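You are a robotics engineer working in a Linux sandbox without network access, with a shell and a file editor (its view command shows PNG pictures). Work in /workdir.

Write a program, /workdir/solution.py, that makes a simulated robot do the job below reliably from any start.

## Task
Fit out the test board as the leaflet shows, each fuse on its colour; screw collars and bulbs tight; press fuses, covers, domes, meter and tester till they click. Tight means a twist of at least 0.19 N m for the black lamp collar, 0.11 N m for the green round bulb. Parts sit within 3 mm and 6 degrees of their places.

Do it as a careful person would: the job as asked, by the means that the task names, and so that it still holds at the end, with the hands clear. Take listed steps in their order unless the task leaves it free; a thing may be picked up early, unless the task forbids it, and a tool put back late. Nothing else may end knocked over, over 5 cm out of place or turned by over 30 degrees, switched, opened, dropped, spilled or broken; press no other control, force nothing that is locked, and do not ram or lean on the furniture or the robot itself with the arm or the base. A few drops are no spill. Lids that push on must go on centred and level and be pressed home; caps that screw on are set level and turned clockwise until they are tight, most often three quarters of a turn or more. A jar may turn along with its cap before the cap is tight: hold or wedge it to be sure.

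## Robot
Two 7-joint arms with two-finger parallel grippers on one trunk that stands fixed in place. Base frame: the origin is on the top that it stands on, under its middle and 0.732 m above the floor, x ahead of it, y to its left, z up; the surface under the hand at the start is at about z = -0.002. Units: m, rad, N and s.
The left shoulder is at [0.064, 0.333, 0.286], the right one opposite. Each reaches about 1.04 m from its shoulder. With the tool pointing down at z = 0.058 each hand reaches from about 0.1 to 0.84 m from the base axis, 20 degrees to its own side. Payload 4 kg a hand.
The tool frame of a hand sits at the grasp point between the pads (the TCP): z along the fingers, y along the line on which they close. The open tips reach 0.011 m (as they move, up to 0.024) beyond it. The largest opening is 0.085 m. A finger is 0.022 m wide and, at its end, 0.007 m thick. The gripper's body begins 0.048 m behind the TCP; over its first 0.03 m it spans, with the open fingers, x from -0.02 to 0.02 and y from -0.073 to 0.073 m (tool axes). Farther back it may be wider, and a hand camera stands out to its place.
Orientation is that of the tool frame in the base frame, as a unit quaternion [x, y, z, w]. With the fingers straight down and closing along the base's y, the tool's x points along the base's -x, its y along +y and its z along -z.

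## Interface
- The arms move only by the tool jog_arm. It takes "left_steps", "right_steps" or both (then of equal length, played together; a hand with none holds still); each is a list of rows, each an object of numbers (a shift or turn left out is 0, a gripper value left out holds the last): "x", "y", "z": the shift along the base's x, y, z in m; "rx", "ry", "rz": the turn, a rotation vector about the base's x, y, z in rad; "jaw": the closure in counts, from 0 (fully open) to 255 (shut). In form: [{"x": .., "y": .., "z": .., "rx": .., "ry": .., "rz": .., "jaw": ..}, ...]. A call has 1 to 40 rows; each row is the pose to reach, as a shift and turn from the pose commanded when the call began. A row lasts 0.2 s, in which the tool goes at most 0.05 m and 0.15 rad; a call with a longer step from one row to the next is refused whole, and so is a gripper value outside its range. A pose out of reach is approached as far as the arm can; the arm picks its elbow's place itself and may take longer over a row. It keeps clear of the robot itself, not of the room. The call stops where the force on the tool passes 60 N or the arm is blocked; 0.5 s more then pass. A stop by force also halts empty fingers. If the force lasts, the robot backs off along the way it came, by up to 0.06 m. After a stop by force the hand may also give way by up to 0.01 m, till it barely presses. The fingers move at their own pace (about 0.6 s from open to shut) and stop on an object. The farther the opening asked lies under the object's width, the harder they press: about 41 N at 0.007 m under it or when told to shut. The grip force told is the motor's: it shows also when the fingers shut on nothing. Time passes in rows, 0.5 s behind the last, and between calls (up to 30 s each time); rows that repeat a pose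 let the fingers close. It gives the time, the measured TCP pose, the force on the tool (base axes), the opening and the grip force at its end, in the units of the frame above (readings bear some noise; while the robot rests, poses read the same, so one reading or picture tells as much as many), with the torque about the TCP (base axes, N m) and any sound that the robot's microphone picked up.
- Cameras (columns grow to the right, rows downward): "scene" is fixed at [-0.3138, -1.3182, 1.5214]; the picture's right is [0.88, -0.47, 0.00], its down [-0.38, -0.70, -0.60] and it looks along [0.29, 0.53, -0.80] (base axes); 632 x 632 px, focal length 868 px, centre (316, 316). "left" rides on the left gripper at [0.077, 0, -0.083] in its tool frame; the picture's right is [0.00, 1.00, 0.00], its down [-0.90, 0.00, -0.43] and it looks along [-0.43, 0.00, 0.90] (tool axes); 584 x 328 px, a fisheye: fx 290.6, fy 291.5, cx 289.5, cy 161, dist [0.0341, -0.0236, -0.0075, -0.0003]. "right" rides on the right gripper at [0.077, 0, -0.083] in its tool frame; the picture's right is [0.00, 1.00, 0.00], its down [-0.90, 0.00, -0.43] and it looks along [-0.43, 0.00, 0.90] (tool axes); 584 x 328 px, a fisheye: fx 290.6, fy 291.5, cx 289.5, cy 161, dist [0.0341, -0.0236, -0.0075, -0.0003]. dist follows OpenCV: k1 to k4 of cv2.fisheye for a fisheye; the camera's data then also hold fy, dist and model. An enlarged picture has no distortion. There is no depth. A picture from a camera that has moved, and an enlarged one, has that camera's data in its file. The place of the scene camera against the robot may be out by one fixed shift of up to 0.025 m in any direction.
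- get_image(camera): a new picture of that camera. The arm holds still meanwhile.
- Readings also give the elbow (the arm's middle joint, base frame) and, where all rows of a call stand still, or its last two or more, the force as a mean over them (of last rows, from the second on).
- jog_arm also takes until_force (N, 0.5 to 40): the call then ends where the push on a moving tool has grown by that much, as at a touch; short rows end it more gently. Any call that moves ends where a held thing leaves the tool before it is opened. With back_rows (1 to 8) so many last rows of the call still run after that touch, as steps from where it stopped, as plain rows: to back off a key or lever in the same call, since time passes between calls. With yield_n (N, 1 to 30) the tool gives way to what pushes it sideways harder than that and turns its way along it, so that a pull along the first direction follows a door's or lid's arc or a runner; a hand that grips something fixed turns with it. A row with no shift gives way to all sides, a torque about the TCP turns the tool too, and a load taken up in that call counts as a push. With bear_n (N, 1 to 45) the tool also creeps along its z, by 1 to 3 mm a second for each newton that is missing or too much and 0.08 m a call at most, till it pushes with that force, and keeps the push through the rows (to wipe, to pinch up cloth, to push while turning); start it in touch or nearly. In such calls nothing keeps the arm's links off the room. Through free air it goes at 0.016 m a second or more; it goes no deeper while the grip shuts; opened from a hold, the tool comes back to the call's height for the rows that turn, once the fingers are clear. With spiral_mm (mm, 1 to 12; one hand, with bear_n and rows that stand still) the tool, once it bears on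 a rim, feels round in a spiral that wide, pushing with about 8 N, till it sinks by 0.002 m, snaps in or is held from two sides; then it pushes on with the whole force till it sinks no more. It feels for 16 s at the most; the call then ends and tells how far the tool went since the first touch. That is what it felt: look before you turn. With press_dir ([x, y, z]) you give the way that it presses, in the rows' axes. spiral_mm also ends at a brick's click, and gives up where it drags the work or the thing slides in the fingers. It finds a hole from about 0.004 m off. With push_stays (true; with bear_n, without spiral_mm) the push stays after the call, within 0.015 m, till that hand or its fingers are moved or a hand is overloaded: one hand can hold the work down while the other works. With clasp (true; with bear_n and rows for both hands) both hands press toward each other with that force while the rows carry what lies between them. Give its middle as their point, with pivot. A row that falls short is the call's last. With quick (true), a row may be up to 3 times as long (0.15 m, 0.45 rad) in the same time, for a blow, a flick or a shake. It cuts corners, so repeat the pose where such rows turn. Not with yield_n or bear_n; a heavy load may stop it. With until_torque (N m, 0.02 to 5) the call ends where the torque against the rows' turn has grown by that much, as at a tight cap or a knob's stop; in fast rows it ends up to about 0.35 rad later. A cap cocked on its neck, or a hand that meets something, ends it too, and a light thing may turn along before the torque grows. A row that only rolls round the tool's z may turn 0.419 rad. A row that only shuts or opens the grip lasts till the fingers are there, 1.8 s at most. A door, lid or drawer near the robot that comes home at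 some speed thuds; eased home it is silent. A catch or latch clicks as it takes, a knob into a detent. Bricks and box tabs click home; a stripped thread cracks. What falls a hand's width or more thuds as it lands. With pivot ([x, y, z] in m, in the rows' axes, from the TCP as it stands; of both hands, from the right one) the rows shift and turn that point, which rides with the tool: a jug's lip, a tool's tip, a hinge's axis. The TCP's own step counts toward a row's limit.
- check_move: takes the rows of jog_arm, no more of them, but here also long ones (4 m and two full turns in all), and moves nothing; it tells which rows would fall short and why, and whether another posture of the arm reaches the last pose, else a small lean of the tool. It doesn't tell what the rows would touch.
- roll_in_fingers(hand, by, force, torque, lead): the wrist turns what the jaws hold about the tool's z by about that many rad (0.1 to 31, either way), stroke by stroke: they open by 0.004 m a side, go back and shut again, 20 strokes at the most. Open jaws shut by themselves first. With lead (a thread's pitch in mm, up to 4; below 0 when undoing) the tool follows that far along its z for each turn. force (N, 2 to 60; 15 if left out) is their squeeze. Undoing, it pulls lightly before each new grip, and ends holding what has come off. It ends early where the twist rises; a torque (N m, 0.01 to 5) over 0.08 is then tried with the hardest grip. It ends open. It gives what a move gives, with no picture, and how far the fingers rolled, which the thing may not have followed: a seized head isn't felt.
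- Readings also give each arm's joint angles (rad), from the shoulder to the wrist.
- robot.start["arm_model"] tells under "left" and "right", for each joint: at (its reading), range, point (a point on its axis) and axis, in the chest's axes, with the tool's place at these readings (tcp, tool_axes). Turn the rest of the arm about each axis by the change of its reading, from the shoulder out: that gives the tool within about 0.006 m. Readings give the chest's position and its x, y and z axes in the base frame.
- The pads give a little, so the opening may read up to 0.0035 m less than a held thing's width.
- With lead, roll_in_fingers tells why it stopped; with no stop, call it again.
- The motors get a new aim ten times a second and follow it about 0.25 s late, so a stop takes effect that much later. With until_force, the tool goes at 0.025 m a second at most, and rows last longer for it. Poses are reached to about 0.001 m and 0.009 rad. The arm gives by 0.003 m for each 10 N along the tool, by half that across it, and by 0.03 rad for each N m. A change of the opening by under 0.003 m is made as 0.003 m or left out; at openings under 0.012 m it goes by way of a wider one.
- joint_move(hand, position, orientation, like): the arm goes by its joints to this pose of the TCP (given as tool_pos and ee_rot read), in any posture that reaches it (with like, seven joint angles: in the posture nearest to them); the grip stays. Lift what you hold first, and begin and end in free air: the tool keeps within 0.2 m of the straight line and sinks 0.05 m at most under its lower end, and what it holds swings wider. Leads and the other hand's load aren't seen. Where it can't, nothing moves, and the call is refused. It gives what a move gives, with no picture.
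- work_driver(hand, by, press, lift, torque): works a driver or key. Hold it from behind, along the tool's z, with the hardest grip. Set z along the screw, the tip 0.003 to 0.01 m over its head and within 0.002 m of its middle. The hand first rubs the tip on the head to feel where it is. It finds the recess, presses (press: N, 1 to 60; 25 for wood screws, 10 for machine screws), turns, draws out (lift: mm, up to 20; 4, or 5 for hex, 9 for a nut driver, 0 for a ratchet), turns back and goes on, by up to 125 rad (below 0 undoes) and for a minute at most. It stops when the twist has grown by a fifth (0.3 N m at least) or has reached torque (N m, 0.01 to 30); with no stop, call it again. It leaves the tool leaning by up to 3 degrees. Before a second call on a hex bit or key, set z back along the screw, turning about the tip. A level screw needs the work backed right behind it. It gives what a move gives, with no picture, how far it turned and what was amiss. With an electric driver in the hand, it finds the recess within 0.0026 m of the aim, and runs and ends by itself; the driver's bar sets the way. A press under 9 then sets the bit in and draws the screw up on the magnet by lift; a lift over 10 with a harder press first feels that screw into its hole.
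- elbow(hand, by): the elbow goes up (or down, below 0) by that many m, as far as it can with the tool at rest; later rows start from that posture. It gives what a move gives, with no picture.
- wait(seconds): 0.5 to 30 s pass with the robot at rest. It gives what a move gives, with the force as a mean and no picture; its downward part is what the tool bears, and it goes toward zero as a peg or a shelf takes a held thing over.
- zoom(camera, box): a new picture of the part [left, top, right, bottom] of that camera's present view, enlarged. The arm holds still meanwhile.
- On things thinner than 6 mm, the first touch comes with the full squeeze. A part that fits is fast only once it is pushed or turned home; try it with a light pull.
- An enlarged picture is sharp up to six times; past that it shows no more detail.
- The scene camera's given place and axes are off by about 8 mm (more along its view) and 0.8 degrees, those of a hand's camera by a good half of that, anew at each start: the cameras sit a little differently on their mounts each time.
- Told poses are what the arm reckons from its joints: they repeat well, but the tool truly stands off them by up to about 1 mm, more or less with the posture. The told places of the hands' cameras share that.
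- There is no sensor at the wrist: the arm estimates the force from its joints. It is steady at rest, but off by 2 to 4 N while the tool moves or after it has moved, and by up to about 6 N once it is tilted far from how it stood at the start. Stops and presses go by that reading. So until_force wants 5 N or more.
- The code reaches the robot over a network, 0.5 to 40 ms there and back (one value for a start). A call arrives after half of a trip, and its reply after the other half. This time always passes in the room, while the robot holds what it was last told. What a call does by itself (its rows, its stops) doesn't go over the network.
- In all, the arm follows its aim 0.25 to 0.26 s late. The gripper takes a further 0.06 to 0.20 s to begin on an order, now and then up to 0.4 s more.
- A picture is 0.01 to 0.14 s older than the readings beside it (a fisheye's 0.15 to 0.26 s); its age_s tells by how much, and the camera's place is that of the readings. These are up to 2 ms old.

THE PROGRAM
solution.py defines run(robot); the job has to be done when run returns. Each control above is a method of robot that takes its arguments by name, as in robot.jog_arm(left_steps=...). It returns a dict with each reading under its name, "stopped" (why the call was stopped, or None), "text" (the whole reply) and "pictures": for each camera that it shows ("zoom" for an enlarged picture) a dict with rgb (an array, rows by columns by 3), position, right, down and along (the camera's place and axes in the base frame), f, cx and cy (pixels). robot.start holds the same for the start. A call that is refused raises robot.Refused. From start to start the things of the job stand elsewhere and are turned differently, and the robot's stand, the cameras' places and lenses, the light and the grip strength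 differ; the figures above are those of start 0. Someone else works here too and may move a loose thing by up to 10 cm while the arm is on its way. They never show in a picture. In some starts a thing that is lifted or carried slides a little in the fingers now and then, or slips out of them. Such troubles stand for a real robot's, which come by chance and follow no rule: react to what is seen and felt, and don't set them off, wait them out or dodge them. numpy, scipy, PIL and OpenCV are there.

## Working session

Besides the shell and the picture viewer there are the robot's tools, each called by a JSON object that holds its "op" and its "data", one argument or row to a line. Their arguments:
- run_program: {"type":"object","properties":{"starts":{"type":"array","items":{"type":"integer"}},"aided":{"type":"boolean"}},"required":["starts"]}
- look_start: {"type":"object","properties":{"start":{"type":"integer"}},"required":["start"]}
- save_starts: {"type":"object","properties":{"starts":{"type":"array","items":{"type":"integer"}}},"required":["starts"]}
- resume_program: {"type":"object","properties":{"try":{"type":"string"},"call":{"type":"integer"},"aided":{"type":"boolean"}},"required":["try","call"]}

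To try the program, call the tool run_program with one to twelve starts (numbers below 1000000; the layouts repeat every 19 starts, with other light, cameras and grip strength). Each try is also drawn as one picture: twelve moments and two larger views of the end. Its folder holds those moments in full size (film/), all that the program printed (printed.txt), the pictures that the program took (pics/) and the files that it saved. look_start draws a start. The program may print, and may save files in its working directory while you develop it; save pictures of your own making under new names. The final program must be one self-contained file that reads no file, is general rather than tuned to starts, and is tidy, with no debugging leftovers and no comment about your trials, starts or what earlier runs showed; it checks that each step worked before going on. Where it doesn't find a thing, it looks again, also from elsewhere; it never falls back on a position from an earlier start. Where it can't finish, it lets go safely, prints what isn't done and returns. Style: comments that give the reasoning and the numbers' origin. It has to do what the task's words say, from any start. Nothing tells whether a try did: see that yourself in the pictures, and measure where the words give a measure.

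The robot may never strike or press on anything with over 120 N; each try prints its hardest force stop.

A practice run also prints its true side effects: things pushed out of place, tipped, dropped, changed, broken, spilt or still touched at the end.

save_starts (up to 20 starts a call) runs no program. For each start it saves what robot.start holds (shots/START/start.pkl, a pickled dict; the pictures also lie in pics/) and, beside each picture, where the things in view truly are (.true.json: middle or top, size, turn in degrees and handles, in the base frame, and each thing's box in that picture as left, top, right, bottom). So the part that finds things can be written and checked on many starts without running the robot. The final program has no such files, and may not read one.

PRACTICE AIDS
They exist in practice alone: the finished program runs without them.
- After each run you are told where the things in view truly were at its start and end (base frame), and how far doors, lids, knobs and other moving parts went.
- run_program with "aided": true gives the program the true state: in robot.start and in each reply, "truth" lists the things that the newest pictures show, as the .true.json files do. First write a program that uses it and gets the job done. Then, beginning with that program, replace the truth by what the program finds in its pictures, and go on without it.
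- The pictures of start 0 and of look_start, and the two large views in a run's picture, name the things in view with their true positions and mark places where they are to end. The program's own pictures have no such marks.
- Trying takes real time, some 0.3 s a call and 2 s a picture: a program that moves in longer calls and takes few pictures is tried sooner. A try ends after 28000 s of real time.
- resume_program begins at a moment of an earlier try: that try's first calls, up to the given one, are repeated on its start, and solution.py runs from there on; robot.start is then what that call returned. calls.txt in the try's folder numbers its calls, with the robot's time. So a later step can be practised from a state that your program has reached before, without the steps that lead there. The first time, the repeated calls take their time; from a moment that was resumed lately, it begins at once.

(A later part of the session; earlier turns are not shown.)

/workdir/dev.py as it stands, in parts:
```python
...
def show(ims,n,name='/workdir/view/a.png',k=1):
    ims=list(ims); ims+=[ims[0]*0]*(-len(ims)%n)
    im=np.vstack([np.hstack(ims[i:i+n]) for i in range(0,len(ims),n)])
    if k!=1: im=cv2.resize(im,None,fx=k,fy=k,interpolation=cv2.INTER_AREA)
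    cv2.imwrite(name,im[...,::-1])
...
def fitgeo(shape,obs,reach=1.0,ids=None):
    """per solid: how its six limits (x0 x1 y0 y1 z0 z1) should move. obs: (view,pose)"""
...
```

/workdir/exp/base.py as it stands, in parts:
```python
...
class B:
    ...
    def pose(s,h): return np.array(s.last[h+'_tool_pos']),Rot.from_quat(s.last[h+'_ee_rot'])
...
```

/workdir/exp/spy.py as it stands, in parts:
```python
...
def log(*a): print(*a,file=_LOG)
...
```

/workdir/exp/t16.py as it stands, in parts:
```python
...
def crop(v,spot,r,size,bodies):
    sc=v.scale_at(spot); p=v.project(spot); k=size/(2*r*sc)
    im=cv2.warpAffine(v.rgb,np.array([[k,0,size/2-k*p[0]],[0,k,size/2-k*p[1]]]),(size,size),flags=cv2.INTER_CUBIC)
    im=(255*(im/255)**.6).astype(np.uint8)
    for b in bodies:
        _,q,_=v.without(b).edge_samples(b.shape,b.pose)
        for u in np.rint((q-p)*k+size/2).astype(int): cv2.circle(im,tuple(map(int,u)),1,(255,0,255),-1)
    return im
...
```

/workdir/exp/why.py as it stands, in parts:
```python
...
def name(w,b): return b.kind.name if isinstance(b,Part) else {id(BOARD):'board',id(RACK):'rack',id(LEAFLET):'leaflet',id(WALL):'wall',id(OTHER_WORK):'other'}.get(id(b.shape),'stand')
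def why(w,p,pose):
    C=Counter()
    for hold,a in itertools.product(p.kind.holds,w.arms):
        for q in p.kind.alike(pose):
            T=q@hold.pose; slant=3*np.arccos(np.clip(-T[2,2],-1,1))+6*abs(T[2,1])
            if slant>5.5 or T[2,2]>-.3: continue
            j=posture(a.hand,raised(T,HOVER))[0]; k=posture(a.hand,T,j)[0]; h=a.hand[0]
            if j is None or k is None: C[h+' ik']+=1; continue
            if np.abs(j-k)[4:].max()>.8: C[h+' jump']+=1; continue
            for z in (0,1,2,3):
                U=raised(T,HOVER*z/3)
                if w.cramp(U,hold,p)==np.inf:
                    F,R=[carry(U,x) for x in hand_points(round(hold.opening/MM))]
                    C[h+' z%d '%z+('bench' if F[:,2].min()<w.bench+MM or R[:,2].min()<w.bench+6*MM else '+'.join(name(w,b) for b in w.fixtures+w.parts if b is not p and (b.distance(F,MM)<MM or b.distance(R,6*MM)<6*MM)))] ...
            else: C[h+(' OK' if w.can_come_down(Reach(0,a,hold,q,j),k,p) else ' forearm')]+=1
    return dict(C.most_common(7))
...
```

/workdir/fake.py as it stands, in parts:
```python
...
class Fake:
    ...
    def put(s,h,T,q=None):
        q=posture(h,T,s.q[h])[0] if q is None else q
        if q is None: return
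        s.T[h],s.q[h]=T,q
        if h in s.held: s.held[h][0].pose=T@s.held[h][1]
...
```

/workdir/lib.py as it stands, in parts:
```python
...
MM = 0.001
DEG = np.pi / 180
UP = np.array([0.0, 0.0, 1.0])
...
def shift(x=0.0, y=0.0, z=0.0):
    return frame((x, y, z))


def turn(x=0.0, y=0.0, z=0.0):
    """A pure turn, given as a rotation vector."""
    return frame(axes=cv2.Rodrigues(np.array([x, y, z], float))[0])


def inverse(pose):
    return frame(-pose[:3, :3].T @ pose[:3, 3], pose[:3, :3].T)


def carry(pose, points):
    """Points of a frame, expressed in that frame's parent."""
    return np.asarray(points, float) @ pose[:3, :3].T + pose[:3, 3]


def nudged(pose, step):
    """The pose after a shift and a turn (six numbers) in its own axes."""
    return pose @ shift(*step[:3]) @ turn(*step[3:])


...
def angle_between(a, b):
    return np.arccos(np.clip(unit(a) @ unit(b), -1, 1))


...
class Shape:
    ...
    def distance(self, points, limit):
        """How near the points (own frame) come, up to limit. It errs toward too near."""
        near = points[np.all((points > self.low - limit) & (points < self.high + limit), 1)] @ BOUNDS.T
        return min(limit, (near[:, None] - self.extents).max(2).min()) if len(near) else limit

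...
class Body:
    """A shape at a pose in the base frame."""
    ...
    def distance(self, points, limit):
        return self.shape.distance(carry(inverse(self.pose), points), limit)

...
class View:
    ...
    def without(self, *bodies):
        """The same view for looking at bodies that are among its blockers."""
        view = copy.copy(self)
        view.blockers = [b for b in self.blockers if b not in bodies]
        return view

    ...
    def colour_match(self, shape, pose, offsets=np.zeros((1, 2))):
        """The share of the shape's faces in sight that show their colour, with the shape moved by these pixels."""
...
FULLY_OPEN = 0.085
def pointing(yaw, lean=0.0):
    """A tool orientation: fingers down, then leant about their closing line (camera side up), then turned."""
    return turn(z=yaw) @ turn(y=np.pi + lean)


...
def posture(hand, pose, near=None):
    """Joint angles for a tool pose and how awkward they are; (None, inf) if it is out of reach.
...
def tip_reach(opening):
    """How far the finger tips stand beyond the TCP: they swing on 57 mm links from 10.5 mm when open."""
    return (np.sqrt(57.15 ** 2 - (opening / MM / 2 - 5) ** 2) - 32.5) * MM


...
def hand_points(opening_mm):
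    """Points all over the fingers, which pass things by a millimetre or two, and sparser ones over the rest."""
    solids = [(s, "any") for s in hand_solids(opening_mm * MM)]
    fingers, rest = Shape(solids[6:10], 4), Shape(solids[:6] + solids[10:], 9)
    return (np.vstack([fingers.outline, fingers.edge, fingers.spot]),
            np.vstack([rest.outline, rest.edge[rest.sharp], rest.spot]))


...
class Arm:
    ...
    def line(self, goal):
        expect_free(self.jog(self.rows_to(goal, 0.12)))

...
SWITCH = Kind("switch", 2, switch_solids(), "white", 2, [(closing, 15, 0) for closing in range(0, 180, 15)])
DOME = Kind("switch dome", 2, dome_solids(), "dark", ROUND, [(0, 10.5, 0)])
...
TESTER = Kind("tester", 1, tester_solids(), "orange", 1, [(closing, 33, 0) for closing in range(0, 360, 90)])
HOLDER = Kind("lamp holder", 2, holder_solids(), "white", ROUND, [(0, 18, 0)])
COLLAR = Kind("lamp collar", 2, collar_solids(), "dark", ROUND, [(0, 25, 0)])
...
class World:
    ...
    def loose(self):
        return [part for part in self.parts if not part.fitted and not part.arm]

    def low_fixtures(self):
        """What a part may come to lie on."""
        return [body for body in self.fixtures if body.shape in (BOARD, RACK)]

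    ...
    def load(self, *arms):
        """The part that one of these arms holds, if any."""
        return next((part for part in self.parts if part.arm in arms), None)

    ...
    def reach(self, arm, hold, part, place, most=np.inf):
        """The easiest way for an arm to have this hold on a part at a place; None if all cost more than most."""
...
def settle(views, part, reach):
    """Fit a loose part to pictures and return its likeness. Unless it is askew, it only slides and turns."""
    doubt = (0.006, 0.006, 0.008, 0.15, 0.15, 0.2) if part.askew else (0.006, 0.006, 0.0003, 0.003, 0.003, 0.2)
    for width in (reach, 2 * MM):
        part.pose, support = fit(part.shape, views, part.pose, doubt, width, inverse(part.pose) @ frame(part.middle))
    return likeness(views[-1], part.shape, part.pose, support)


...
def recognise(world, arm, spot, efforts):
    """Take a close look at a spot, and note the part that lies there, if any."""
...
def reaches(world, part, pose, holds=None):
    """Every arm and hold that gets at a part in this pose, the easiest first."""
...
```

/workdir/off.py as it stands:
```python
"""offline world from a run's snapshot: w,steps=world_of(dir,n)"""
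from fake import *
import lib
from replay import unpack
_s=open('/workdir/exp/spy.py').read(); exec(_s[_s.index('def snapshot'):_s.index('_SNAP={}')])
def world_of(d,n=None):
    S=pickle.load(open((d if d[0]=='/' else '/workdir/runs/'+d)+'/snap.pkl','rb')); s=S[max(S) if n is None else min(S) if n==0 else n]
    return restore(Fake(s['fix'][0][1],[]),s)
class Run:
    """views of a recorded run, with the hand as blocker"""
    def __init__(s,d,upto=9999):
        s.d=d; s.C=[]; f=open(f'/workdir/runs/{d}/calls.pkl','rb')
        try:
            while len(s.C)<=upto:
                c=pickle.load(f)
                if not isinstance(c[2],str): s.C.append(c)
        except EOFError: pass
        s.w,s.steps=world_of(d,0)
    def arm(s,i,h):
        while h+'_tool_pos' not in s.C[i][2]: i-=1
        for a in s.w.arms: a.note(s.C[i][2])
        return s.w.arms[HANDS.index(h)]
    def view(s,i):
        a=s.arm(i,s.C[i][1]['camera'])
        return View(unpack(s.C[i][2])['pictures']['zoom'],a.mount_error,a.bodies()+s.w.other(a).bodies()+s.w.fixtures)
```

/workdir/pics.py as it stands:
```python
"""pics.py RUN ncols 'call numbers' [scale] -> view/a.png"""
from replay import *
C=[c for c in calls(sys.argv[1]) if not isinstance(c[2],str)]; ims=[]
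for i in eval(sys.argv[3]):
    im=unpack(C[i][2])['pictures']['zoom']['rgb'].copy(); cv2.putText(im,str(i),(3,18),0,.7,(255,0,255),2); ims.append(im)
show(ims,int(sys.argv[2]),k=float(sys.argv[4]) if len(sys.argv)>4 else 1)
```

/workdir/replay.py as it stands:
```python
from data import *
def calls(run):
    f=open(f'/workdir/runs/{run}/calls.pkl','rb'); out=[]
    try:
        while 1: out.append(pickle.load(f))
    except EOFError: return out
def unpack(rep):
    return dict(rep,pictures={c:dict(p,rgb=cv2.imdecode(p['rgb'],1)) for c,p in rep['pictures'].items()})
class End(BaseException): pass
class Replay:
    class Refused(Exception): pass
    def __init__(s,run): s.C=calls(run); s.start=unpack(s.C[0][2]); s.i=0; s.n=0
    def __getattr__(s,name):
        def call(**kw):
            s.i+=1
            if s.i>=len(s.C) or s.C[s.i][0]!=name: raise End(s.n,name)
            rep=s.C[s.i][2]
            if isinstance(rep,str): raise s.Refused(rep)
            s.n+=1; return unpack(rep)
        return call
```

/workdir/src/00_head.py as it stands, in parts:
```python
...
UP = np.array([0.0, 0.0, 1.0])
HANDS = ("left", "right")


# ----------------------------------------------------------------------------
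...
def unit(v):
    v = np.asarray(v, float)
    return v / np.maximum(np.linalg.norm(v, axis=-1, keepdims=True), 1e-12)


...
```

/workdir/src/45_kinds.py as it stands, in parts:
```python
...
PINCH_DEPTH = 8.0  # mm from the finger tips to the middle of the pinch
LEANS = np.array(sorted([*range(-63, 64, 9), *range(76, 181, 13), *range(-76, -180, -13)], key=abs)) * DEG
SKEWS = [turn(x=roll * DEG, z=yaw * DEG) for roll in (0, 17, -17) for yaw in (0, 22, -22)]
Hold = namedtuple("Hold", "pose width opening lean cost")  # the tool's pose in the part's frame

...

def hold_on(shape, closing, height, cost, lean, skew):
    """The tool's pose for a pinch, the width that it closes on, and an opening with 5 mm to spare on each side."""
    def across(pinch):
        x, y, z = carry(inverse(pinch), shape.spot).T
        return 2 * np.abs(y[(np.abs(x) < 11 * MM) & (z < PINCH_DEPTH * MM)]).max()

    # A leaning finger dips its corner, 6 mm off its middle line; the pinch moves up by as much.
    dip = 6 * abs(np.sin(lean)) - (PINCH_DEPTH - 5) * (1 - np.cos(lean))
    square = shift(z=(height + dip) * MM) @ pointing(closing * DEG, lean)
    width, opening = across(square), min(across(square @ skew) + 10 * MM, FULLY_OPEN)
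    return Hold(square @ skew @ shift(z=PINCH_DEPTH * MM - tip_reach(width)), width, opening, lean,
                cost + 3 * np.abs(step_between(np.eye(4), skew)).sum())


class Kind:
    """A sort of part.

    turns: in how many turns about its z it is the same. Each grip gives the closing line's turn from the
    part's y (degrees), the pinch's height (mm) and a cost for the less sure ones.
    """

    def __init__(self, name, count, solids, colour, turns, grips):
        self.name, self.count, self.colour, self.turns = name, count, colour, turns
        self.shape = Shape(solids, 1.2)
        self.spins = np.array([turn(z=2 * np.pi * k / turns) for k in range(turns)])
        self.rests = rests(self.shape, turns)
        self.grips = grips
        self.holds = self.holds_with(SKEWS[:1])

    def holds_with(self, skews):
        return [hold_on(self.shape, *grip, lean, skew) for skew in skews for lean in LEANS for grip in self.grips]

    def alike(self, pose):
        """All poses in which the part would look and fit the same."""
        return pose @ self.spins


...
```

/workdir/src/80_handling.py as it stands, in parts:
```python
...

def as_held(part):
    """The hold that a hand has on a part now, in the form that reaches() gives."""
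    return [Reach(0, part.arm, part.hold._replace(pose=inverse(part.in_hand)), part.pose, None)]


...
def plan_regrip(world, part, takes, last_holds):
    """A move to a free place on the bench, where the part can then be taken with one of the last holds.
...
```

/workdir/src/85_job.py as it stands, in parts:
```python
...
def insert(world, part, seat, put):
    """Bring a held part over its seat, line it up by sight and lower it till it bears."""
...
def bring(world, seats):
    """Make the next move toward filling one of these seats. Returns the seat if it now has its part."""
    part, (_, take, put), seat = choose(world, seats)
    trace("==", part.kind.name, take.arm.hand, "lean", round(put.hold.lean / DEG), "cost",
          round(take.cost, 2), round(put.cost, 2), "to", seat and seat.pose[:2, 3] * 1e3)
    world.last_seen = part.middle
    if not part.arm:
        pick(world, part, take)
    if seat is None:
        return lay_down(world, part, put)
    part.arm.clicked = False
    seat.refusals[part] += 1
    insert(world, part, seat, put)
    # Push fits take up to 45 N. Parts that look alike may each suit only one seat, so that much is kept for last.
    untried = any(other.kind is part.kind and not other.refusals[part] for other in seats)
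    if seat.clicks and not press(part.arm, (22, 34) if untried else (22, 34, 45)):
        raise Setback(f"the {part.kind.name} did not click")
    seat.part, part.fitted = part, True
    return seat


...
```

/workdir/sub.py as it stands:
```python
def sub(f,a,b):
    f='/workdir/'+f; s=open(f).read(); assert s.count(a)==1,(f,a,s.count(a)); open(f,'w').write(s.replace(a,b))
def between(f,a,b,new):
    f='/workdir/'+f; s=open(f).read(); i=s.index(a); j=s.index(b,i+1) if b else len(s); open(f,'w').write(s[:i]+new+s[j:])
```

View /workdir/view/a.png

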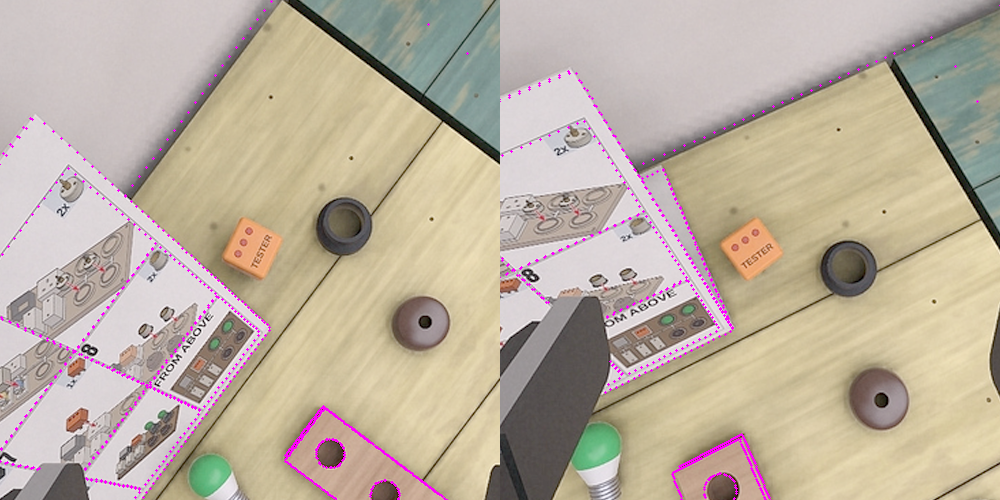

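```bash
cd /workdir && cat > /tmp/e.py <<'EOF'
import sys; sys.path.insert(0,'/workdir')
from sub import *
sub('src/45_kinds.py','''SKEWS = [turn(x=roll * DEG, z=yaw * DEG) for roll in (0, 17, -17) for yaw in (0, 22, -22)]
''','')
between('src/45_kinds.py','def hold_on','class Kind','''def pinch_at(closing, height, lean):
    """The middle of a pinch, in the tool's axes. A leaning finger dips its corner, 6 mm off its middle line."""
    dip = 6 * abs(np.sin(lean)) - (PINCH_DEPTH - 5) * (1 - np.cos(lean))
    return shift(z=(height + dip) * MM) @ pointing(closing * DEG, lean)


def thickness(shape, pinch, margin=0):
    """How far apart the 22 mm wide pads are when they touch a shape, with this margin of them (mm) left out."""
    x, y, z = carry(inverse(pinch), shape.spot).T / MM
    return 2 * MM * np.abs(y[(np.abs(x) < 11 - margin) & (z < PINCH_DEPTH - margin)]).max(initial=0)


def hold_on(shape, pinch, cost, skew=np.eye(4)):
    """The hold for a pinch. The fingers come with 5 mm to spare on each side."""
    width, opening = thickness(shape, pinch), min(thickness(shape, pinch @ skew) + 10 * MM, FULLY_OPEN)
    return Hold(pinch @ skew @ shift(z=PINCH_DEPTH * MM - tip_reach(width)), width, opening, cost)


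''')
sub('src/45_kinds.py','"pose width opening lean cost"','"pose width opening cost"')
between('src/45_kinds.py','        self.grips = grips','    def alike','''        self.pinches = [(pinch_at(closing, height, lean), cost) for lean in LEANS for closing, height, cost in grips]
        self.holds = [hold_on(self.shape, *pinch) for pinch in self.pinches]

    @functools.cached_property
    def rough_holds(self):
        """Off-centre pinches, skewed by up to 0.4 rad, which friction allows: enough to lift a part out of a corner."""
        chance, holds = np.random.default_rng(0), []
        while len(holds) < 30000 / self.turns:
            pinch, _ = self.pinches[chance.integers(len(self.pinches))]
            x, z, *spin = scatter = chance.uniform(-1, 1, 5)
            moved = pinch @ shift(x=20 * MM * x, z=-20 * MM * abs(z))
            if np.hypot(*spin[::2]) < 1 and abs(thickness(self.shape, moved, 5) - thickness(self.shape, pinch)) < 1 * MM:
                holds.append(hold_on(self.shape, moved, scatter @ scatter, turn(*0.4 * np.array(spin))))
        return holds

''')
sub('src/85_job.py','''"lean", round(put.hold.lean / DEG)''','''"lean", round(angle_between(put.hold.pose[:3, 2], -UP) / DEG)''')
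EOF
python3 /tmp/e.py; grep -n "\.lean" src/*.py; cat > exp/t17.py <<'EOF'
import sys; sys.path.insert(0,'/workdir')
from off import *
for d in sys.argv[1:]:
    w,steps=world_of(d); seats=[s for s in next(st for st in steps if not all(s.done for s in st)) if not s.done]
    for p in w.loose():
        if p.kind in [s.kind for s in seats]:
            t=time.time(); R=reaches(w,p,p.pose); print(d,p.kind.name,len(R),R and round(R[0].cost,1),'%.1fs'%(time.time()-t))
            t=time.time(); H=p.kind.rough_holds; t1=time.time(); R=reaches(w,p,p.pose,H); print('   ',len(R),[(round(float(r.cost),1),round(float(r.hold.cost),1),round(r.hold.width*1e3),round(r.hold.opening*1e3)) for r in R[:4]],'%.1fs %.1fs'%(t1-t,time.time()-t1))
EOF
python3 exp/t17.py 018_start114 018_start119 018_start121 018_start131
```

```text
018_start114 blue fuse 0 [] 0.4s
    157 [(3.1, 0.8, 58, 74), (3.5, 1.1, 58, 71), (3.6, 1.0, 58, 73), (3.6, 1.0, 58, 72)] 3.2s 36.8s
018_start119 bulb 0 [] 0.2s
    345 [(3.4, 0.7, 45, 58), (3.4, 0.7, 45, 57), (3.7, 0.7, 45, 58), (3.7, 0.3, 45, 57)] 0.7s 13.2s
018_start121 bulb 0 [] 0.1s
    233 [(3.4, 0.6, 45, 57), (3.4, 0.9, 45, 61), (3.4, 0.9, 45, 61), (3.5, 1.2, 45, 61)] 0.0s 8.7s
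018_start131 tester 0 [] 0.0s
    0 [] 5.4s 9.6s
```

```bash
cd /workdir && sed -i 's/def why(w,p,pose):/def why(w,p,pose,holds=None):/; s/product(p.kind.holds,w.arms)/product(holds or p.kind.holds,w.arms)/' exp/why.py && cat > /tmp/t.py <<'EOF'
import sys; sys.path.insert(0,'/workdir')
from exp.why import *
w,steps=world_of('018_start131'); p=[p for p in w.loose() if p.kind is TESTER][0]
print(why(w,p,p.pose,TESTER.rough_holds))
L=w.fixtures[3]; out=[]; B=inverse(w.board.pose)
for h in TESTER.rough_holds:
    T=p.pose@h.pose
    if T[2,2]<-.2 and posture('right',T)[0] is not None:
        F,R=[carry(T,x) for x in hand_points(round(h.opening/MM))]
        out.append((L.distance(R,.02)*1e3,L.distance(F,.02)*1e3,(R[:,2].min()-w.bench)*1e3,h.opening*1e3,*(B@T)[:3,2],*(B@T)[:3,1],*(B@T)[:3,3]*1e3))
print(np.array(sorted(out)[-14:]))
EOF
python3 /tmp/t.py
```

```text
{'l ik': 13600, 'r ik': 10094, 'r z0 leaflet': 2979, 'r z0 bench': 434, 'r z0 leaflet+lamp collar': 70, 'r jump': 23}
[[  -0.46   17.6    48.11   64.85    0.48   -0.02   -0.88    0.85    0.26    0.46  287.25 -368.4    56.78]
 [  -0.42    8.16   12.34   66.39    0.78    0.07   -0.62   -0.35    0.88   -0.34  268.95 -382.84   33.27]
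 [  -0.4     9.32    7.82   60.41    0.84    0.14   -0.52   -0.28    0.94   -0.2   268.5  -383.76   46.93]
 [  -0.25   11.11   21.37   57.31    0.9     0.11   -0.43    0.18   -0.97    0.14  262.15 -384.44   36.85]
 [  -0.01    9.4    21.52   63.24    0.79    0.13   -0.6     0.38   -0.87    0.31  271.03 -383.21   39.88]
 [   0.04   20.     44.18   64.4     0.51   -0.08   -0.85   -0.82   -0.33   -0.46  291.87 -392.72   55.78]
 [   0.45    9.61   22.05   61.21    0.81    0.11   -0.58    0.3    -0.92    0.24  266.34 -383.86   37.42]
 [   0.7     9.76    5.39   61.99    0.81    0.12   -0.57   -0.31    0.92   -0.25  264.26 -384.33   36.86]
 [   0.85    9.92   15.37   62.03    0.85    0.13   -0.51    0.34   -0.87    0.35  269.39 -383.36   39.51]
 [   2.35   20.     40.9    68.1     0.53   -0.01   -0.85   -0.81   -0.31   -0.5   288.08 -373.45   53.46]
 [   2.74   20.     48.45   64.59    0.48    0.01   -0.88    0.88   -0.      0.48  286.52 -364.36   55.88]
 [   2.81    9.15   14.78   66.46    0.77    0.12   -0.62   -0.39    0.86   -0.31  267.98 -383.84   36.59]
 [   3.67   20.     44.08   68.37    0.53   -0.02   -0.85   -0.81   -0.33   -0.49  288.27 -377.26   56.83]
 [   4.67   11.02   -6.4    59.62    0.97    0.1    -0.21    0.18   -0.91    0.38  261.17 -384.34   32.6 ]]
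```

```bash
cd /workdir && cat > /tmp/e.py <<'EOF'
import sys; sys.path.insert(0,'/workdir')
from sub import *
between('src/45_kinds.py','    @functools.cached_property','    def alike','''    def rough_holds(self, wildness):
        """Pinches at random, up to 20 mm off the middle and so many rad askew; the part turns as the fingers close."""
        for _ in range(4000 // self.turns):
            pinch, _ = self.pinches[CHANCE.integers(len(self.pinches))]
            aside, back = CHANCE.uniform((-1, 0), 1) * min(4 * wildness, 1)
            moved, skew = pinch @ shift(x=20 * MM * aside, z=-20 * MM * back), wildness * unit(CHANCE.normal(size=3))
            if abs(thickness(self.shape, moved, 5) - thickness(self.shape, pinch)) < 1 * MM:
                yield hold_on(self.shape, moved, aside ** 2 + back ** 2 + 5 * wildness, turn(*skew))

''')
sub('src/00_head.py','HANDS = ("left", "right")\n','HANDS = ("left", "right")\nCHANCE = np.random.default_rng(0)\n')
sub('src/80_handling.py','''def as_held''','''def rough_reaches(world, part):
    """A few ways to get hold of a part that lies in a corner, well enough to lift it out."""
    found = []
    for wildness in np.arange(0.05, 0.7, 0.02):
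        if len(found) < 4:
            found += reaches(world, part, part.pose, part.kind.rough_holds(wildness))
    return sorted(found, key=lambda reach: reach.cost)


def as_held''')
EOF
python3 /tmp/e.py; cat > exp/t17.py <<'EOF'
import sys; sys.path.insert(0,'/workdir')
from off import *
for d in sys.argv[1:]:
    w,steps=world_of(d); seats=[s for s in next(st for st in steps if not all(s.done for s in st)) if not s.done]
    for p in w.loose():
        if p.kind in [s.kind for s in seats]:
          for _ in range(2):
            t=time.time(); R=rough_reaches(w,p); print(d,len(R),[(round(float(r.cost),1),round(float(r.hold.cost),1),round(r.hold.width*1e3),round(r.hold.opening*1e3)) for r in R[:4]],'%.1fs'%(time.time()-t))
            if R:
                t=time.time(); P=plan_regrip(w,p,R,reaches(w,p,w.board.pose@seats[0].pose)[:30]); print('   plan',P and (round(P.cost,1),P.put.part_pose[:3,2:].T.ravel(),(P.take.part_pose@P.take.hold.pose)[:3,1:3].T.ravel()),'%.1fs'%(time.time()-t))
EOF
python3 exp/t17.py 018_start114 018_start119 018_start121 018_start131
```

```text
018_start114 4 [(4.4, 0.3, 58, 69), (4.5, 0.5, 58, 69), (4.7, 0.4, 58, 70), (5.2, 0.7, 58, 70)] 34.5s
   plan (np.float64(6.0), array([ 0.  ,  0.  ,  1.  ,  0.37, -0.08, -0.  ]), array([ 0.99,  0.11,  0.02, -0.01,  0.3 , -0.95])) 0.7s
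018_start114 4 [(4.4, 0.4, 58, 70), (4.8, 0.4, 58, 70), (4.8, 0.5, 58, 69), (5.0, 0.6, 58, 70)] 30.3s
   plan (np.float64(6.0), array([ 0.  ,  0.  ,  1.  ,  0.37, -0.08, -0.  ]), array([ 0.99,  0.13,  0.02, -0.02,  0.29, -0.96])) 0.7s
018_start119 4 [(7.0, 0.3, 45, 55), (7.0, 0.3, 45, 55), (7.3, 0.3, 45, 55), (7.6, 0.3, 45, 55)] 1.2s
   plan (np.float64(11.9), array([ 0.97,  0.  ,  0.23,  0.42, -0.47,  0.01]), array([ 0.89,  0.01,  0.46,  0.45, -0.17, -0.88])) 1.6s
018_start119 6 [(5.4, 0.5, 45, 55), (5.4, 0.5, 45, 55), (6.9, 0.5, 45, 55), (6.9, 0.5, 45, 55)] 2.5s
   plan (np.float64(12.0), array([ 0.97,  0.  ,  0.23,  0.42, -0.47,  0.01]), array([ 0.88, -0.04,  0.46,  0.45, -0.2 , -0.87])) 2.1s
018_start121 8 [(5.1, 0.3, 45, 55), (5.2, 0.3, 45, 55), (5.3, 0.3, 45, 55), (5.3, 0.3, 45, 55)] 0.9s
   plan (np.float64(11.0), array([ 0.84,  0.49,  0.23,  0.38, -0.55,  0.01]), array([ 0.6 ,  0.75, -0.29,  0.17, -0.47, -0.87])) 2.0s
018_start121 10 [(4.8, 0.3, 45, 55), (4.8, 0.3, 45, 55), (4.9, 0.3, 45, 55), (4.9, 0.3, 45, 55)] 1.0s
   plan (np.float64(10.0), array([ 0.97,  0.  ,  0.23,  0.37, -0.53,  0.01]), array([-0.6 , -0.77,  0.21,  0.03, -0.29, -0.96])) 1.9s
018_start131 3 [(9.4, 3.0, 46, 68), (9.9, 3.3, 46, 68), (10.7, 4.7, 45, 65)] 56.6s
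   plan (np.float64(15.2), array([-0.14, -0.08,  0.99,  0.5 , -0.4 , -0.  ]), array([ 0.79,  0.34,  0.52,  0.57, -0.09, -0.81])) 0.8s
018_start131 2 [(9.5, 3.1, 46, 68), (10.5, 3.9, 46, 70)] 52.5s
   plan (np.float64(15.4), array([-0.14, -0.08,  0.99,  0.5 , -0.4 , -0.  ]), array([-0.82, -0.12, -0.55,  0.57, -0.1 , -0.82])) 0.7s
```

```bash
cd /workdir && cat > /tmp/e.py <<'EOF'
import sys; sys.path.insert(0,'/workdir')
from sub import *
between('src/45_kinds.py','def thickness','class Kind','''def pad_stops(shape, pinch, margin=0):
    """How far from the middle each of the 22 mm wide pads meets a shape, leaving out this margin of them (mm)."""
    x, y, z = carry(inverse(pinch), shape.spot).T
    y = y[(np.abs(x) < (11 - margin) * MM) & (z < (PINCH_DEPTH - margin) * MM)]
    return y.max(initial=0), -y.min(initial=0)


def hold_on(shape, pinch, width, cost):
    """The hold for a pinch. The fingers come with 5 mm to spare on each side."""
    opening = min(2 * max(pad_stops(shape, pinch)) + 10 * MM, FULLY_OPEN)
    return Hold(pinch @ shift(z=PINCH_DEPTH * MM - tip_reach(width)), width, opening, cost)


''')
between('src/45_kinds.py','        self.pinches = [','    def alike','''        pinches = [(pinch_at(closing, height, lean), cost) for lean in LEANS for closing, height, cost in grips]
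        self.pinches = [(pinch, sum(pad_stops(self.shape, pinch)), cost) for pinch, cost in pinches]
        self.holds = [hold_on(self.shape, *pinch) for pinch in self.pinches]

    def rough_holds(self, pose, skew):
        """Pinches from above at random, up to 20 mm off the middle and so many rad askew. The part turns in them."""
        downward = [(pinch, width) for pinch, width, _ in self.pinches if (pose @ pinch)[2, 2] < 0 or self.turns > 1]
        for k in CHANCE.integers(len(downward), size=4000 // self.turns):
            (pinch, width), (aside, back) = downward[k], CHANCE.uniform(-1, 1, 2) * min(4 * skew, 1)
            pinch = nudged(pinch, [20 * MM * aside, 0, 20 * MM * back, *skew * unit(CHANCE.normal(size=3))])
            if min(pad_stops(self.shape, pinch, margin=5)) > width / 2 - 1 * MM:
                yield hold_on(self.shape, pinch, width, aside ** 2 + back ** 2 + 5 * skew)

''')
sub('src/80_handling.py','for wildness in np.arange(0.05, 0.7, 0.02)','for skew in np.arange(0.05, 0.75, 0.02)')
sub('src/80_handling.py','rough_holds(wildness)','rough_holds(part.pose, skew)')
EOF
python3 /tmp/e.py; python3 exp/t17.py 018_start114 018_start119 018_start131 | sed 's/array//g;s/np.float64//'; grep -n -B3 "FOUND lamp holder" runs/018_start117/log.txt | cut -c1-120 | head -20;  grep -n -B1 "identify.*\[ *2[012].* -8[345]" runs/018_start122/log.txt | cut -c1-120 | head -20
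```

```text
018_start114 4 [(4.6, 0.3, 58, 69), (4.6, 0.3, 58, 69), (4.9, 0.7, 58, 69), (5.3, 0.7, 58, 71)] 27.2s
   plan ((6.3), ([ 0.  ,  0.  ,  1.  ,  0.37, -0.08, -0.  ]), ([ 0.99,  0.1 , -0.03, -0.06,  0.29, -0.95])) 0.7s
018_start114 4 [(4.5, 0.3, 58, 69), (4.8, 0.4, 58, 69), (5.0, 0.5, 58, 69), (5.0, 0.5, 58, 70)] 22.9s
   plan ((6.3), ([ 0.  ,  0.  ,  1.  ,  0.37, -0.08, -0.  ]), ([ 1.  ,  0.09,  0.04,  0.01,  0.32, -0.95])) 0.7s
018_start119 8 [(4.9, 0.5, 45, 56), (5.2, 0.5, 45, 56), (5.2, 0.5, 45, 56), (5.2, 0.5, 45, 56)] 2.1s
   plan ((9.3), ([-0.84,  0.49,  0.23,  0.41,  0.47,  0.01]), ([-0.97, -0.02, -0.26,  0.26, -0.03, -0.97])) 1.6s
018_start119 5 [(5.4, 0.5, 45, 55), (5.7, 0.5, 45, 55), (6.0, 0.5, 45, 55), (6.3, 0.4, 45, 55)] 2.1s
   plan ((11.2), ([-0.49,  0.84,  0.23,  0.47, -0.5 ,  0.01]), ([ 0.95,  0.03,  0.31,  0.29, -0.38, -0.88])) 1.8s
018_start131 0 [] 62.8s
018_start131 0 [] 56.8s
104-  identify 0 lamp holder 0.7 [ 393.53 -961.85   15.67]
105-  identify 1 lamp holder 0.39 [ 393.53 -961.85   15.67]
106-  identify 2 lamp holder 0.71 [ 393.53 -961.85   15.67]
107:FOUND lamp holder [ 395.45 -960.79   12.67] 0 False
--
109-  identify 0 lamp holder 0.68 [ 235.34 -902.33   15.67]
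110-  identify 1 lamp holder 0.48 [ 235.34 -902.33   15.67]
111-  identify 2 lamp holder 0.77 [ 235.34 -902.33   15.67]
112:FOUND lamp holder [ 237.73 -901.59   -1.77] 167 True
103-  #56 zoom r
104:  identify 0 lamp holder 0.59 [ 213.67 -837.32   10.35]
--
711-  #392 zoom r
712:  identify 0 lamp holder 0.51 [ 203.26 -842.62   10.35]
713:  identify 1 lamp holder 0.26 [ 203.26 -842.62   10.35]
714:  identify 2 lamp holder 0.52 [ 203.26 -842.62   10.35]
--
830-  #460 zoom r
831:  identify 0 lamp holder 0.54 [ 208.73 -839.73   10.35]
832:  identify 1 lamp holder 0.34 [ 208.73 -839.73   10.35]
833:  identify 2 lamp holder 0.56 [ 208.73 -839.73   10.35]
--
883-  #479 zoom r
884:  identify 0 lamp holder 0.5 [ 209.12 -839.91   10.35]
885:  identify 1 lamp holder 0.31 [ 209.12 -839.91   10.35]
886:  identify 2 lamp holder 0.51 [ 209.12 -839.91   10.35]
--
1057-  #550 zoom r
1058:  identify 0 lamp holder 0.45 [ 209.38 -839.34   10.35]
```

```bash
cd /workdir && cat exp/handgrid.py | head -40; ls runs | head -12
```

```text
import pickle,numpy as np,cv2
from scipy.spatial.transform import Rotation as Rot
S=pickle.load(open('runs/005_start2/shots.pkl','rb'))
P=np.array([.3,-.72,.25]); v=P+[0,0,.1]-S[0]['position']; v/=np.linalg.norm(v)
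r=np.cross(v,[0,0,1]); r/=np.linalg.norm(r); dn=np.cross(v,r)
R0=Rot.from_matrix(np.c_[r,np.cross(dn,r),dn])
import sys
off=float(sys.argv[1])*r+float(sys.argv[2])*dn
out=[]
for i in (0,2,5):
    p=S[i]; ax=0 if p['tag']=='hand0' else 1
    R=R0*Rot.from_euler('z',90*ax,degrees=True); im=(255*(p['rgb']/255.)**.6).astype(np.uint8).copy()
    def pr(a,z):
        X=np.zeros(3);X[ax]=a;X[2]=z
        x=np.array([p['right'],p['down'],p['along']])@(R.apply(X)+P+off-p['position'])
        return tuple(int(round(v)) for v in x[:2]/x[2]*p['f']+[p['cx'],p['cy']])
    for a in range(-140,141,20):
        for z in range(-340,41,20):
            cv2.circle(im,pr(a/1e3,z/1e3),1,(255,0,255) if a and z else (255,255,0),-1)
        cv2.putText(im,str(a),(pr(a/1e3,0)[0]-10,625),0,.33,(0,0,255))
    for z in range(-340,41,20): cv2.putText(im,str(z),(0,pr(0,z/1e3)[1]+3),0,.35,(0,0,255))
    out.append(im)
cv2.imwrite('view/a.png',np.hstack(out)[...,::-1])
002_start8
004_start4
005_start2
006_start4
007_start100
007_start101
007_start102
007_start103
007_start104
007_start105
007_start106
007_start95
```

```bash
cd /workdir && python3 - <<'EOF'
import pickle,numpy as np,cv2
S=pickle.load(open('runs/005_start2/shots.pkl','rb'))
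print([(i,p['tag'],p['rgb'].shape[0],round(p['f'])) for i,p in enumerate(S)])
ims=[cv2.resize((255*(S[i]['rgb']/255.)**.5).astype(np.uint8),(500,500)) for i in (1,3,4)]
cv2.imwrite('view/a.png',np.hstack(ims)[...,::-1])
EOF
```

```text
[(0, 'hand0', 632, 2494), (1, 'hand0', 632, 4813), (2, 'hand90', 632, 2494), (3, 'hand90', 632, 4813), (4, 'jaw64', 632, 4813), (5, 'jaw128', 632, 4813), (6, 'jaw192', 632, 4813), (7, 'jaw255', 632, 4813), (8, 'hand270', 632, 2494), (9, 'hand270', 632, 4813)]
```

View /workdir/view/a.png

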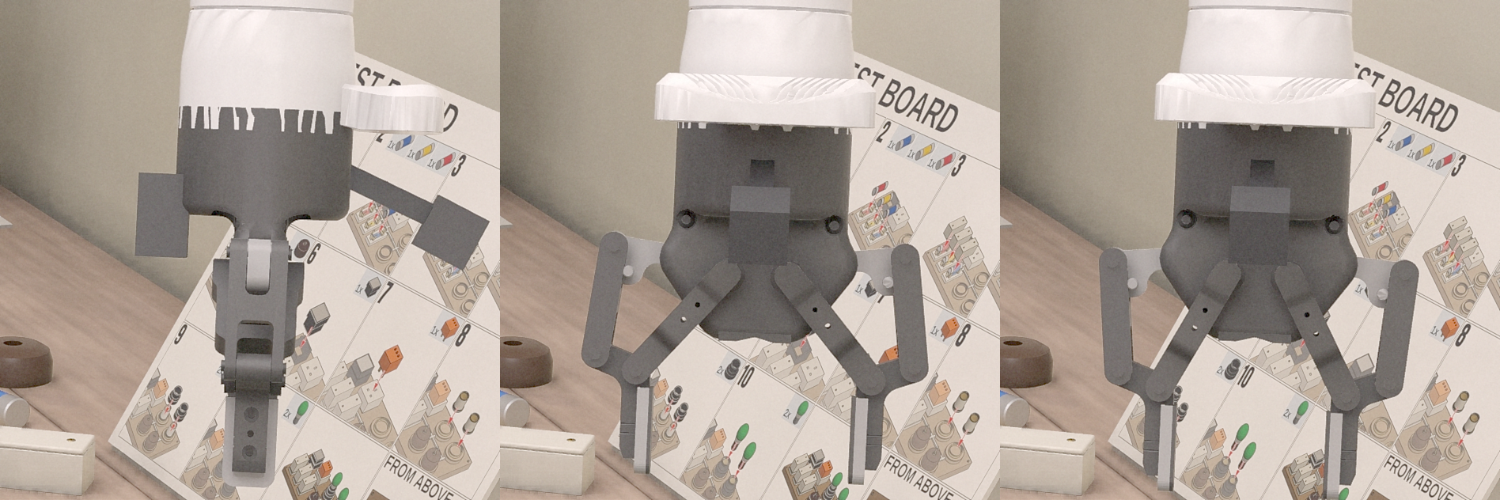

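```bash
cd /workdir && cat > /tmp/e.py <<'EOF'
import sys; sys.path.insert(0,'/workdir')
from sub import *
between('src/30_body.py','    links = [(x, a, z)','\n\n@functools.cache\ndef hand_shape','''    outer_link = [(x, a, z) for x in (-12, 12) for a, z in (
        (y + 1, tip - 38), (y + 15, tip - 38), (y + 33, tip - 45), (y + 33, tip - 55), (68, -80), (66, -95), (9, -80))]
    inner_link = [(x, a + t, z) for w, a, z in ((14, y + 1, tip - 38), (19.5, y / 2 + 3, -55), (19.5, 6, -80))
                  for x in (-w, w) for t in (0, 14)]
    return solids + [np.array(part) * (1, side, 1) for part in (pad, back, outer_link, inner_link) for side in (-1, 1)]
''')
EOF
python3 /tmp/e.py; python3 exp/t17.py 018_start114 018_start131 | sed 's/array//g;s/np.float64//'; python3 pics.py 018_start122 3 "[56,392,460]" .8; cp view/a.png view/b.png;  grep -B4 "FOUND lamp holder" runs/018_start117/log.txt | grep zoom
```

```text
018_start114 4 [(4.6, 0.3, 58, 69), (4.6, 0.3, 58, 69), (4.9, 0.7, 58, 69), (5.3, 0.7, 58, 71)] 28.6s
   plan ((6.3), ([ 0.  ,  0.  ,  1.  ,  0.37, -0.08, -0.  ]), ([ 0.99,  0.1 , -0.03, -0.06,  0.29, -0.95])) 0.8s
018_start114 4 [(4.5, 0.3, 58, 69), (4.8, 0.4, 58, 69), (5.0, 0.5, 58, 69), (5.0, 0.5, 58, 70)] 24.3s
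   plan ((6.3), ([ 0.  ,  0.  ,  1.  ,  0.37, -0.08, -0.  ]), ([ 1.  ,  0.09,  0.04,  0.01,  0.32, -0.95])) 0.7s
018_start131 1 [(10.5, 4.0, 45, 76)] 65.9s
   plan ((16.3), ([-0.14, -0.08,  0.99,  0.5 , -0.4 , -0.  ]), ([ 0.45, -0.76,  0.47,  0.71, -0.02, -0.71])) 0.7s
018_start131 2 [(9.4, 2.8, 46, 70), (10.7, 4.3, 46, 69)] 66.2s
   plan ((15.4), ([-0.14, -0.08,  0.99,  0.5 , -0.4 , -0.  ]), ([ 0.77,  0.32,  0.55,  0.6 , -0.1 , -0.79])) 0.7s
  #54 zoom r
  #55 zoom r
```

View /workdir/view/b.png

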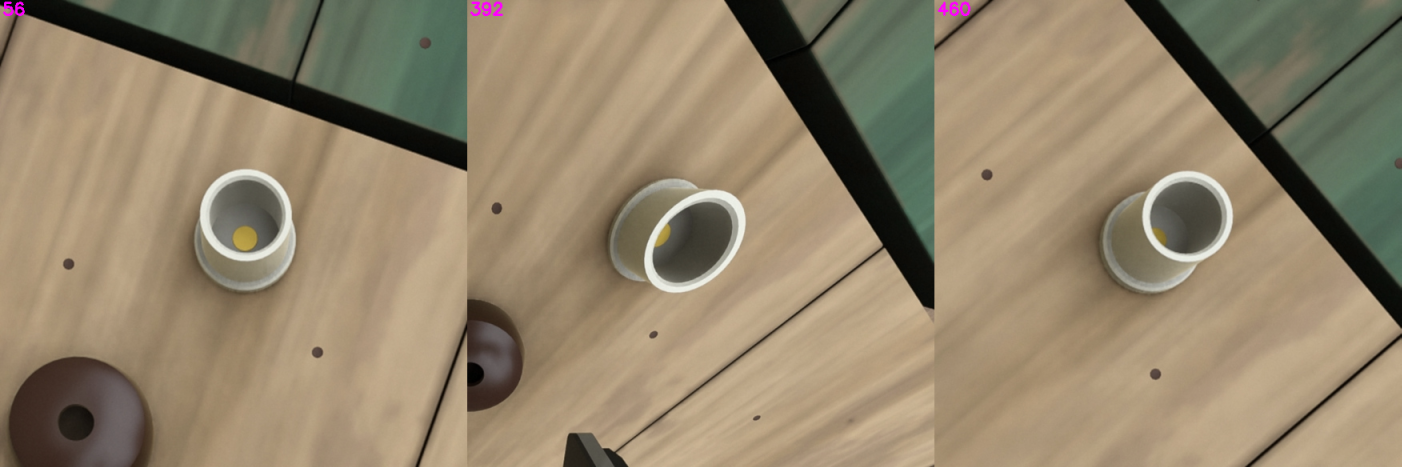

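```bash
cd /workdir && cat > exp/idset.py <<'EOF'
"""all recognise() views of recorded runs before the first checkpoint, labelled with the snapshot's parts"""
import sys,re,glob; sys.path.insert(0,'/workdir')
from off import *
def idset(d,first=True):
    R=Run(d,130 if first else 9999); out=[]; n=None
    for l in open(f'/workdir/runs/{d}/log.txt'):
        if first and l.startswith('CHECKPOINT'): break
        m=re.match(r'  #(\d+) zoom',l)
        if m: n=int(m[1])
        elif l.startswith('  identify') and n:
            spot=np.array(l.split('[')[1].strip(' ]\n').split(),float)*MM; v=R.view(n); v.n=n; n=None
            near=[p for p in R.w.parts if np.linalg.norm(p.middle-spot)<.03]
            p=near[0] if near else None
            if p and p.askew and p.kind is HOLDER: p.askew=False; p.pose=shift(*spot[:2],R.w.bench)
            out.append((v.without(*R.w.low_fixtures()),spot,p))
    return R.w,out
RUNS=[os.path.basename(d) for d in sorted(glob.glob('/workdir/runs/01[78]_*'))]
if __name__=='__main__':
    S={}; OBS={}
    for d in RUNS:
        w,L=idset(d)
        for v,spot,p in L:
            if p:
                q=copy.copy(p); lk=settle([v],q,4*MM); c=v.colour_match(q.shape,q.pose)[0]; S.setdefault(p.kind.name,[]).append((lk/(.4+.6*c),c)); OBS.setdefault(p.kind,[]).append((v,q.pose))
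    for k,a in S.items(): a=np.array(a); print('%-12s %2d support'%(k,len(a)),np.percentile(a[:,0],[0,20,50]),'colour',np.percentile(a[:,1],[0,20,50]))
    for k in (HOLDER,DOME,COLLAR,SWITCH): print(k.name); fitgeo(k.shape,OBS[k])
    from exp.t16 import crop
    show([crop(v,Body(k.shape,P).middle,.04,330,[Body(k.shape,P)]) for k in (HOLDER,DOME) for v,P in OBS[k][::5][:4]],4)
EOF
python3 exp/idset.py
```

```text
Traceback (most recent call last):
  File "/workdir/exp/idset.py", line 21, in <module>
    w,L=idset(d)
        ~~~~~^^^
  File "/workdir/exp/idset.py", line 5, in idset
    R=Run(d,130 if first else 9999); out=[]; n=None
  File "/workdir/off.py", line 18, in __init__
    s.w,s.steps=world_of(d,0)
                ~~~~~~~~^^^^^
  File "/workdir/off.py", line 7, in world_of
    S=pickle.load(open((d if d[0]=='/' else '/workdir/runs/'+d)+'/snap.pkl','rb')); s=S[max(S) if n is None else min(S) if n==0 else n]
                  ~~~~^^^^^^^^^^^^^^^^^^^^^^^^^^^^^^^^^^^^^^^^^^^^^^^^^^^^^^^^^^^
FileNotFoundError: [Errno 2] No such file or directory: '/workdir/runs/017_start7/snap.pkl'
```

View /workdir/view/a.png

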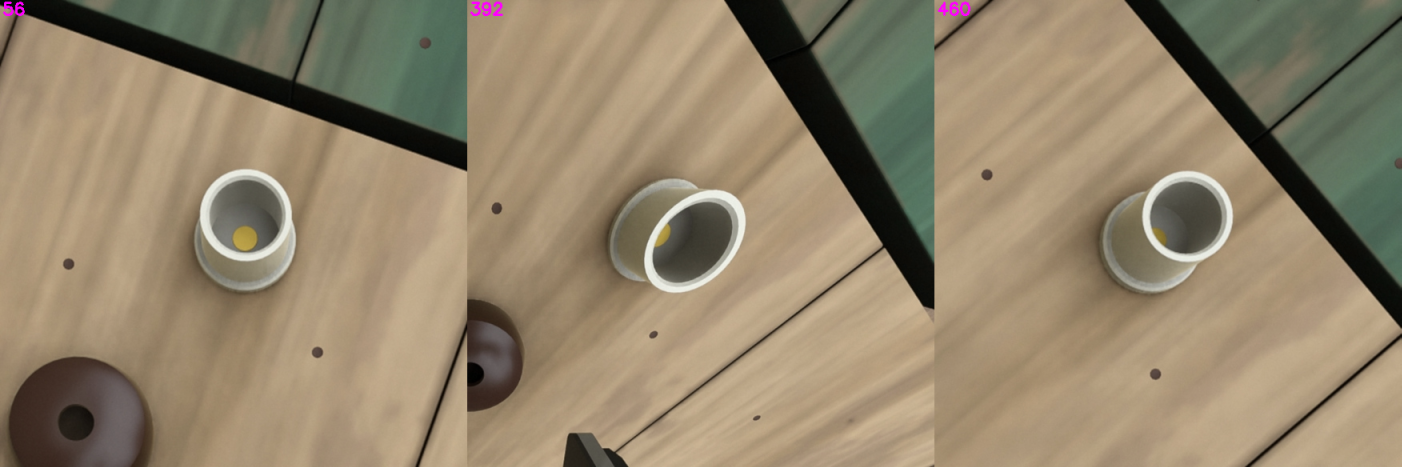

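```bash
cd /workdir && sed -i "s/glob.glob('\/workdir\/runs\/01\[78\]_\*'))\]/glob.glob('\/workdir\/runs\/018_*'))]/" exp/idset.py && python3 exp/idset.py
```

```text
Traceback (most recent call last):
  File "/workdir/exp/idset.py", line 21, in <module>
    w,L=idset(d)
        ~~~~~^^^
  File "/workdir/exp/idset.py", line 11, in idset
    spot=np.array(l.split('[')[1].strip(' ]\n').split(),float)*MM; v=R.view(n); v.n=n; n=None
                                                                     ~~~~~~^^^
  File "/workdir/off.py", line 24, in view
    a=s.arm(i,s.C[i][1]['camera'])
              ~~~^^^
IndexError: list index out of range
```

```bash
cd /workdir && sed -i "s/R=Run(d,130 if first else 9999)/R=Run(d)/" exp/idset.py && python3 exp/idset.py
```

```text
meter         8 support [0.8  0.88 0.93] colour [0.94 0.96 0.98]
switch dome  19 support [0.64 0.75 0.83] colour [0.66 0.76 0.81]
fuse cover   25 support [0.84 0.95 0.99] colour [0.5  0.98 0.99]
switch       16 support [0.74 0.79 0.82] colour [0.7  0.89 0.98]
blue fuse     9 support [0.75 0.78 0.82] colour [0.95 0.98 0.99]
yellow fuse   8 support [0.74 0.78 0.79] colour [0.99 0.99 0.99]
red fuse      8 support [0.74 0.77 0.78] colour [0.92 0.95 0.98]
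lamp collar  16 support [0.77 0.85 0.88] colour [0.99 1.   1.  ]
tester        9 support [0.77 0.78 0.85] colour [0.96 0.97 0.98]
bulb         18 support [0.58 0.77 0.83] colour [0.74 0.99 0.99]
lamp holder  15 support [0.68 0.73 0.75] colour [0.93 0.97 0.99]
lamp holder
 0 mid    0.00   -0.01 size   40.23   40.26 z   3.78   3.65 d [-0.11  0.12 -0.14  0.12  3.78 -0.35] n 1785 sup 0.94
 1 mid   -0.01   -0.01 size   34.56   34.56 z  -1.91  29.82 d [-0.04  0.01 -0.03  0.02 -5.91 -0.18] n 2303 sup 0.70
 2 mid   -0.01   -0.02 size   27.43   27.38 z  29.40  28.52 d [ 1.27 -1.3   1.29 -1.32  0.   -1.58] n 1247 sup 0.97
switch dome
 0 mid   -0.01    0.00 size   56.97   57.01 z   0.14  24.94 d [ 0.   -0.03 -0.    0.01  0.14 -0.06] n 5168 sup 0.66
 1 mid   -0.04   -0.03 size   13.68   13.62 z  24.40  25.03 d [ 0.03 -0.1   0.06 -0.12  0.   -0.07] n 685 sup 0.86
lamp collar
 0 mid   -0.00   -0.01 size   56.93   56.92 z   0.01  15.32 d [ 0.03 -0.04  0.03 -0.05  0.01 -0.18] n 3190 sup 0.89
 1 mid   -0.01   -0.00 size   44.07   44.15 z  16.11  28.94 d [-0.04  0.03 -0.08  0.08  0.61 -0.06] n 2764 sup 0.82
 2 mid   -0.01   -0.01 size   35.95   35.93 z  28.40  29.00 d [ 0.02 -0.04  0.03 -0.04 -0.   -0.1 ] n 1515 sup 0.87
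switch
 0 mid    0.01    0.01 size   42.16   42.18 z   0.42  15.78 d [-0.07  0.09 -0.08  0.1   0.42 -0.22] n 4361 sup 0.80
 1 mid    0.01   -0.00 size   11.91   11.88 z  16.53  26.79 d [ 0.06 -0.03  0.06 -0.06  0.53  0.79] n 1323 sup 0.80
 2 mid   -0.01   -0.00 size    5.00    5.00 z  26.75  39.04 d [-0.01 -0.01 -0.   -0.01  0.75  0.04] n 379 sup 0.75
 3 mid   -0.05   13.95 size    5.75    5.81 z  15.70  15.99 d [ 0.08 -0.17  0.05 -0.14 -0.   -0.41] n 364 sup 0.87
 4 mid    0.00  -13.93 size    5.73    5.88 z  15.70  15.42 d [ 0.14 -0.13  0.13  0.01 -0.   -0.98] n 230 sup 0.89
```

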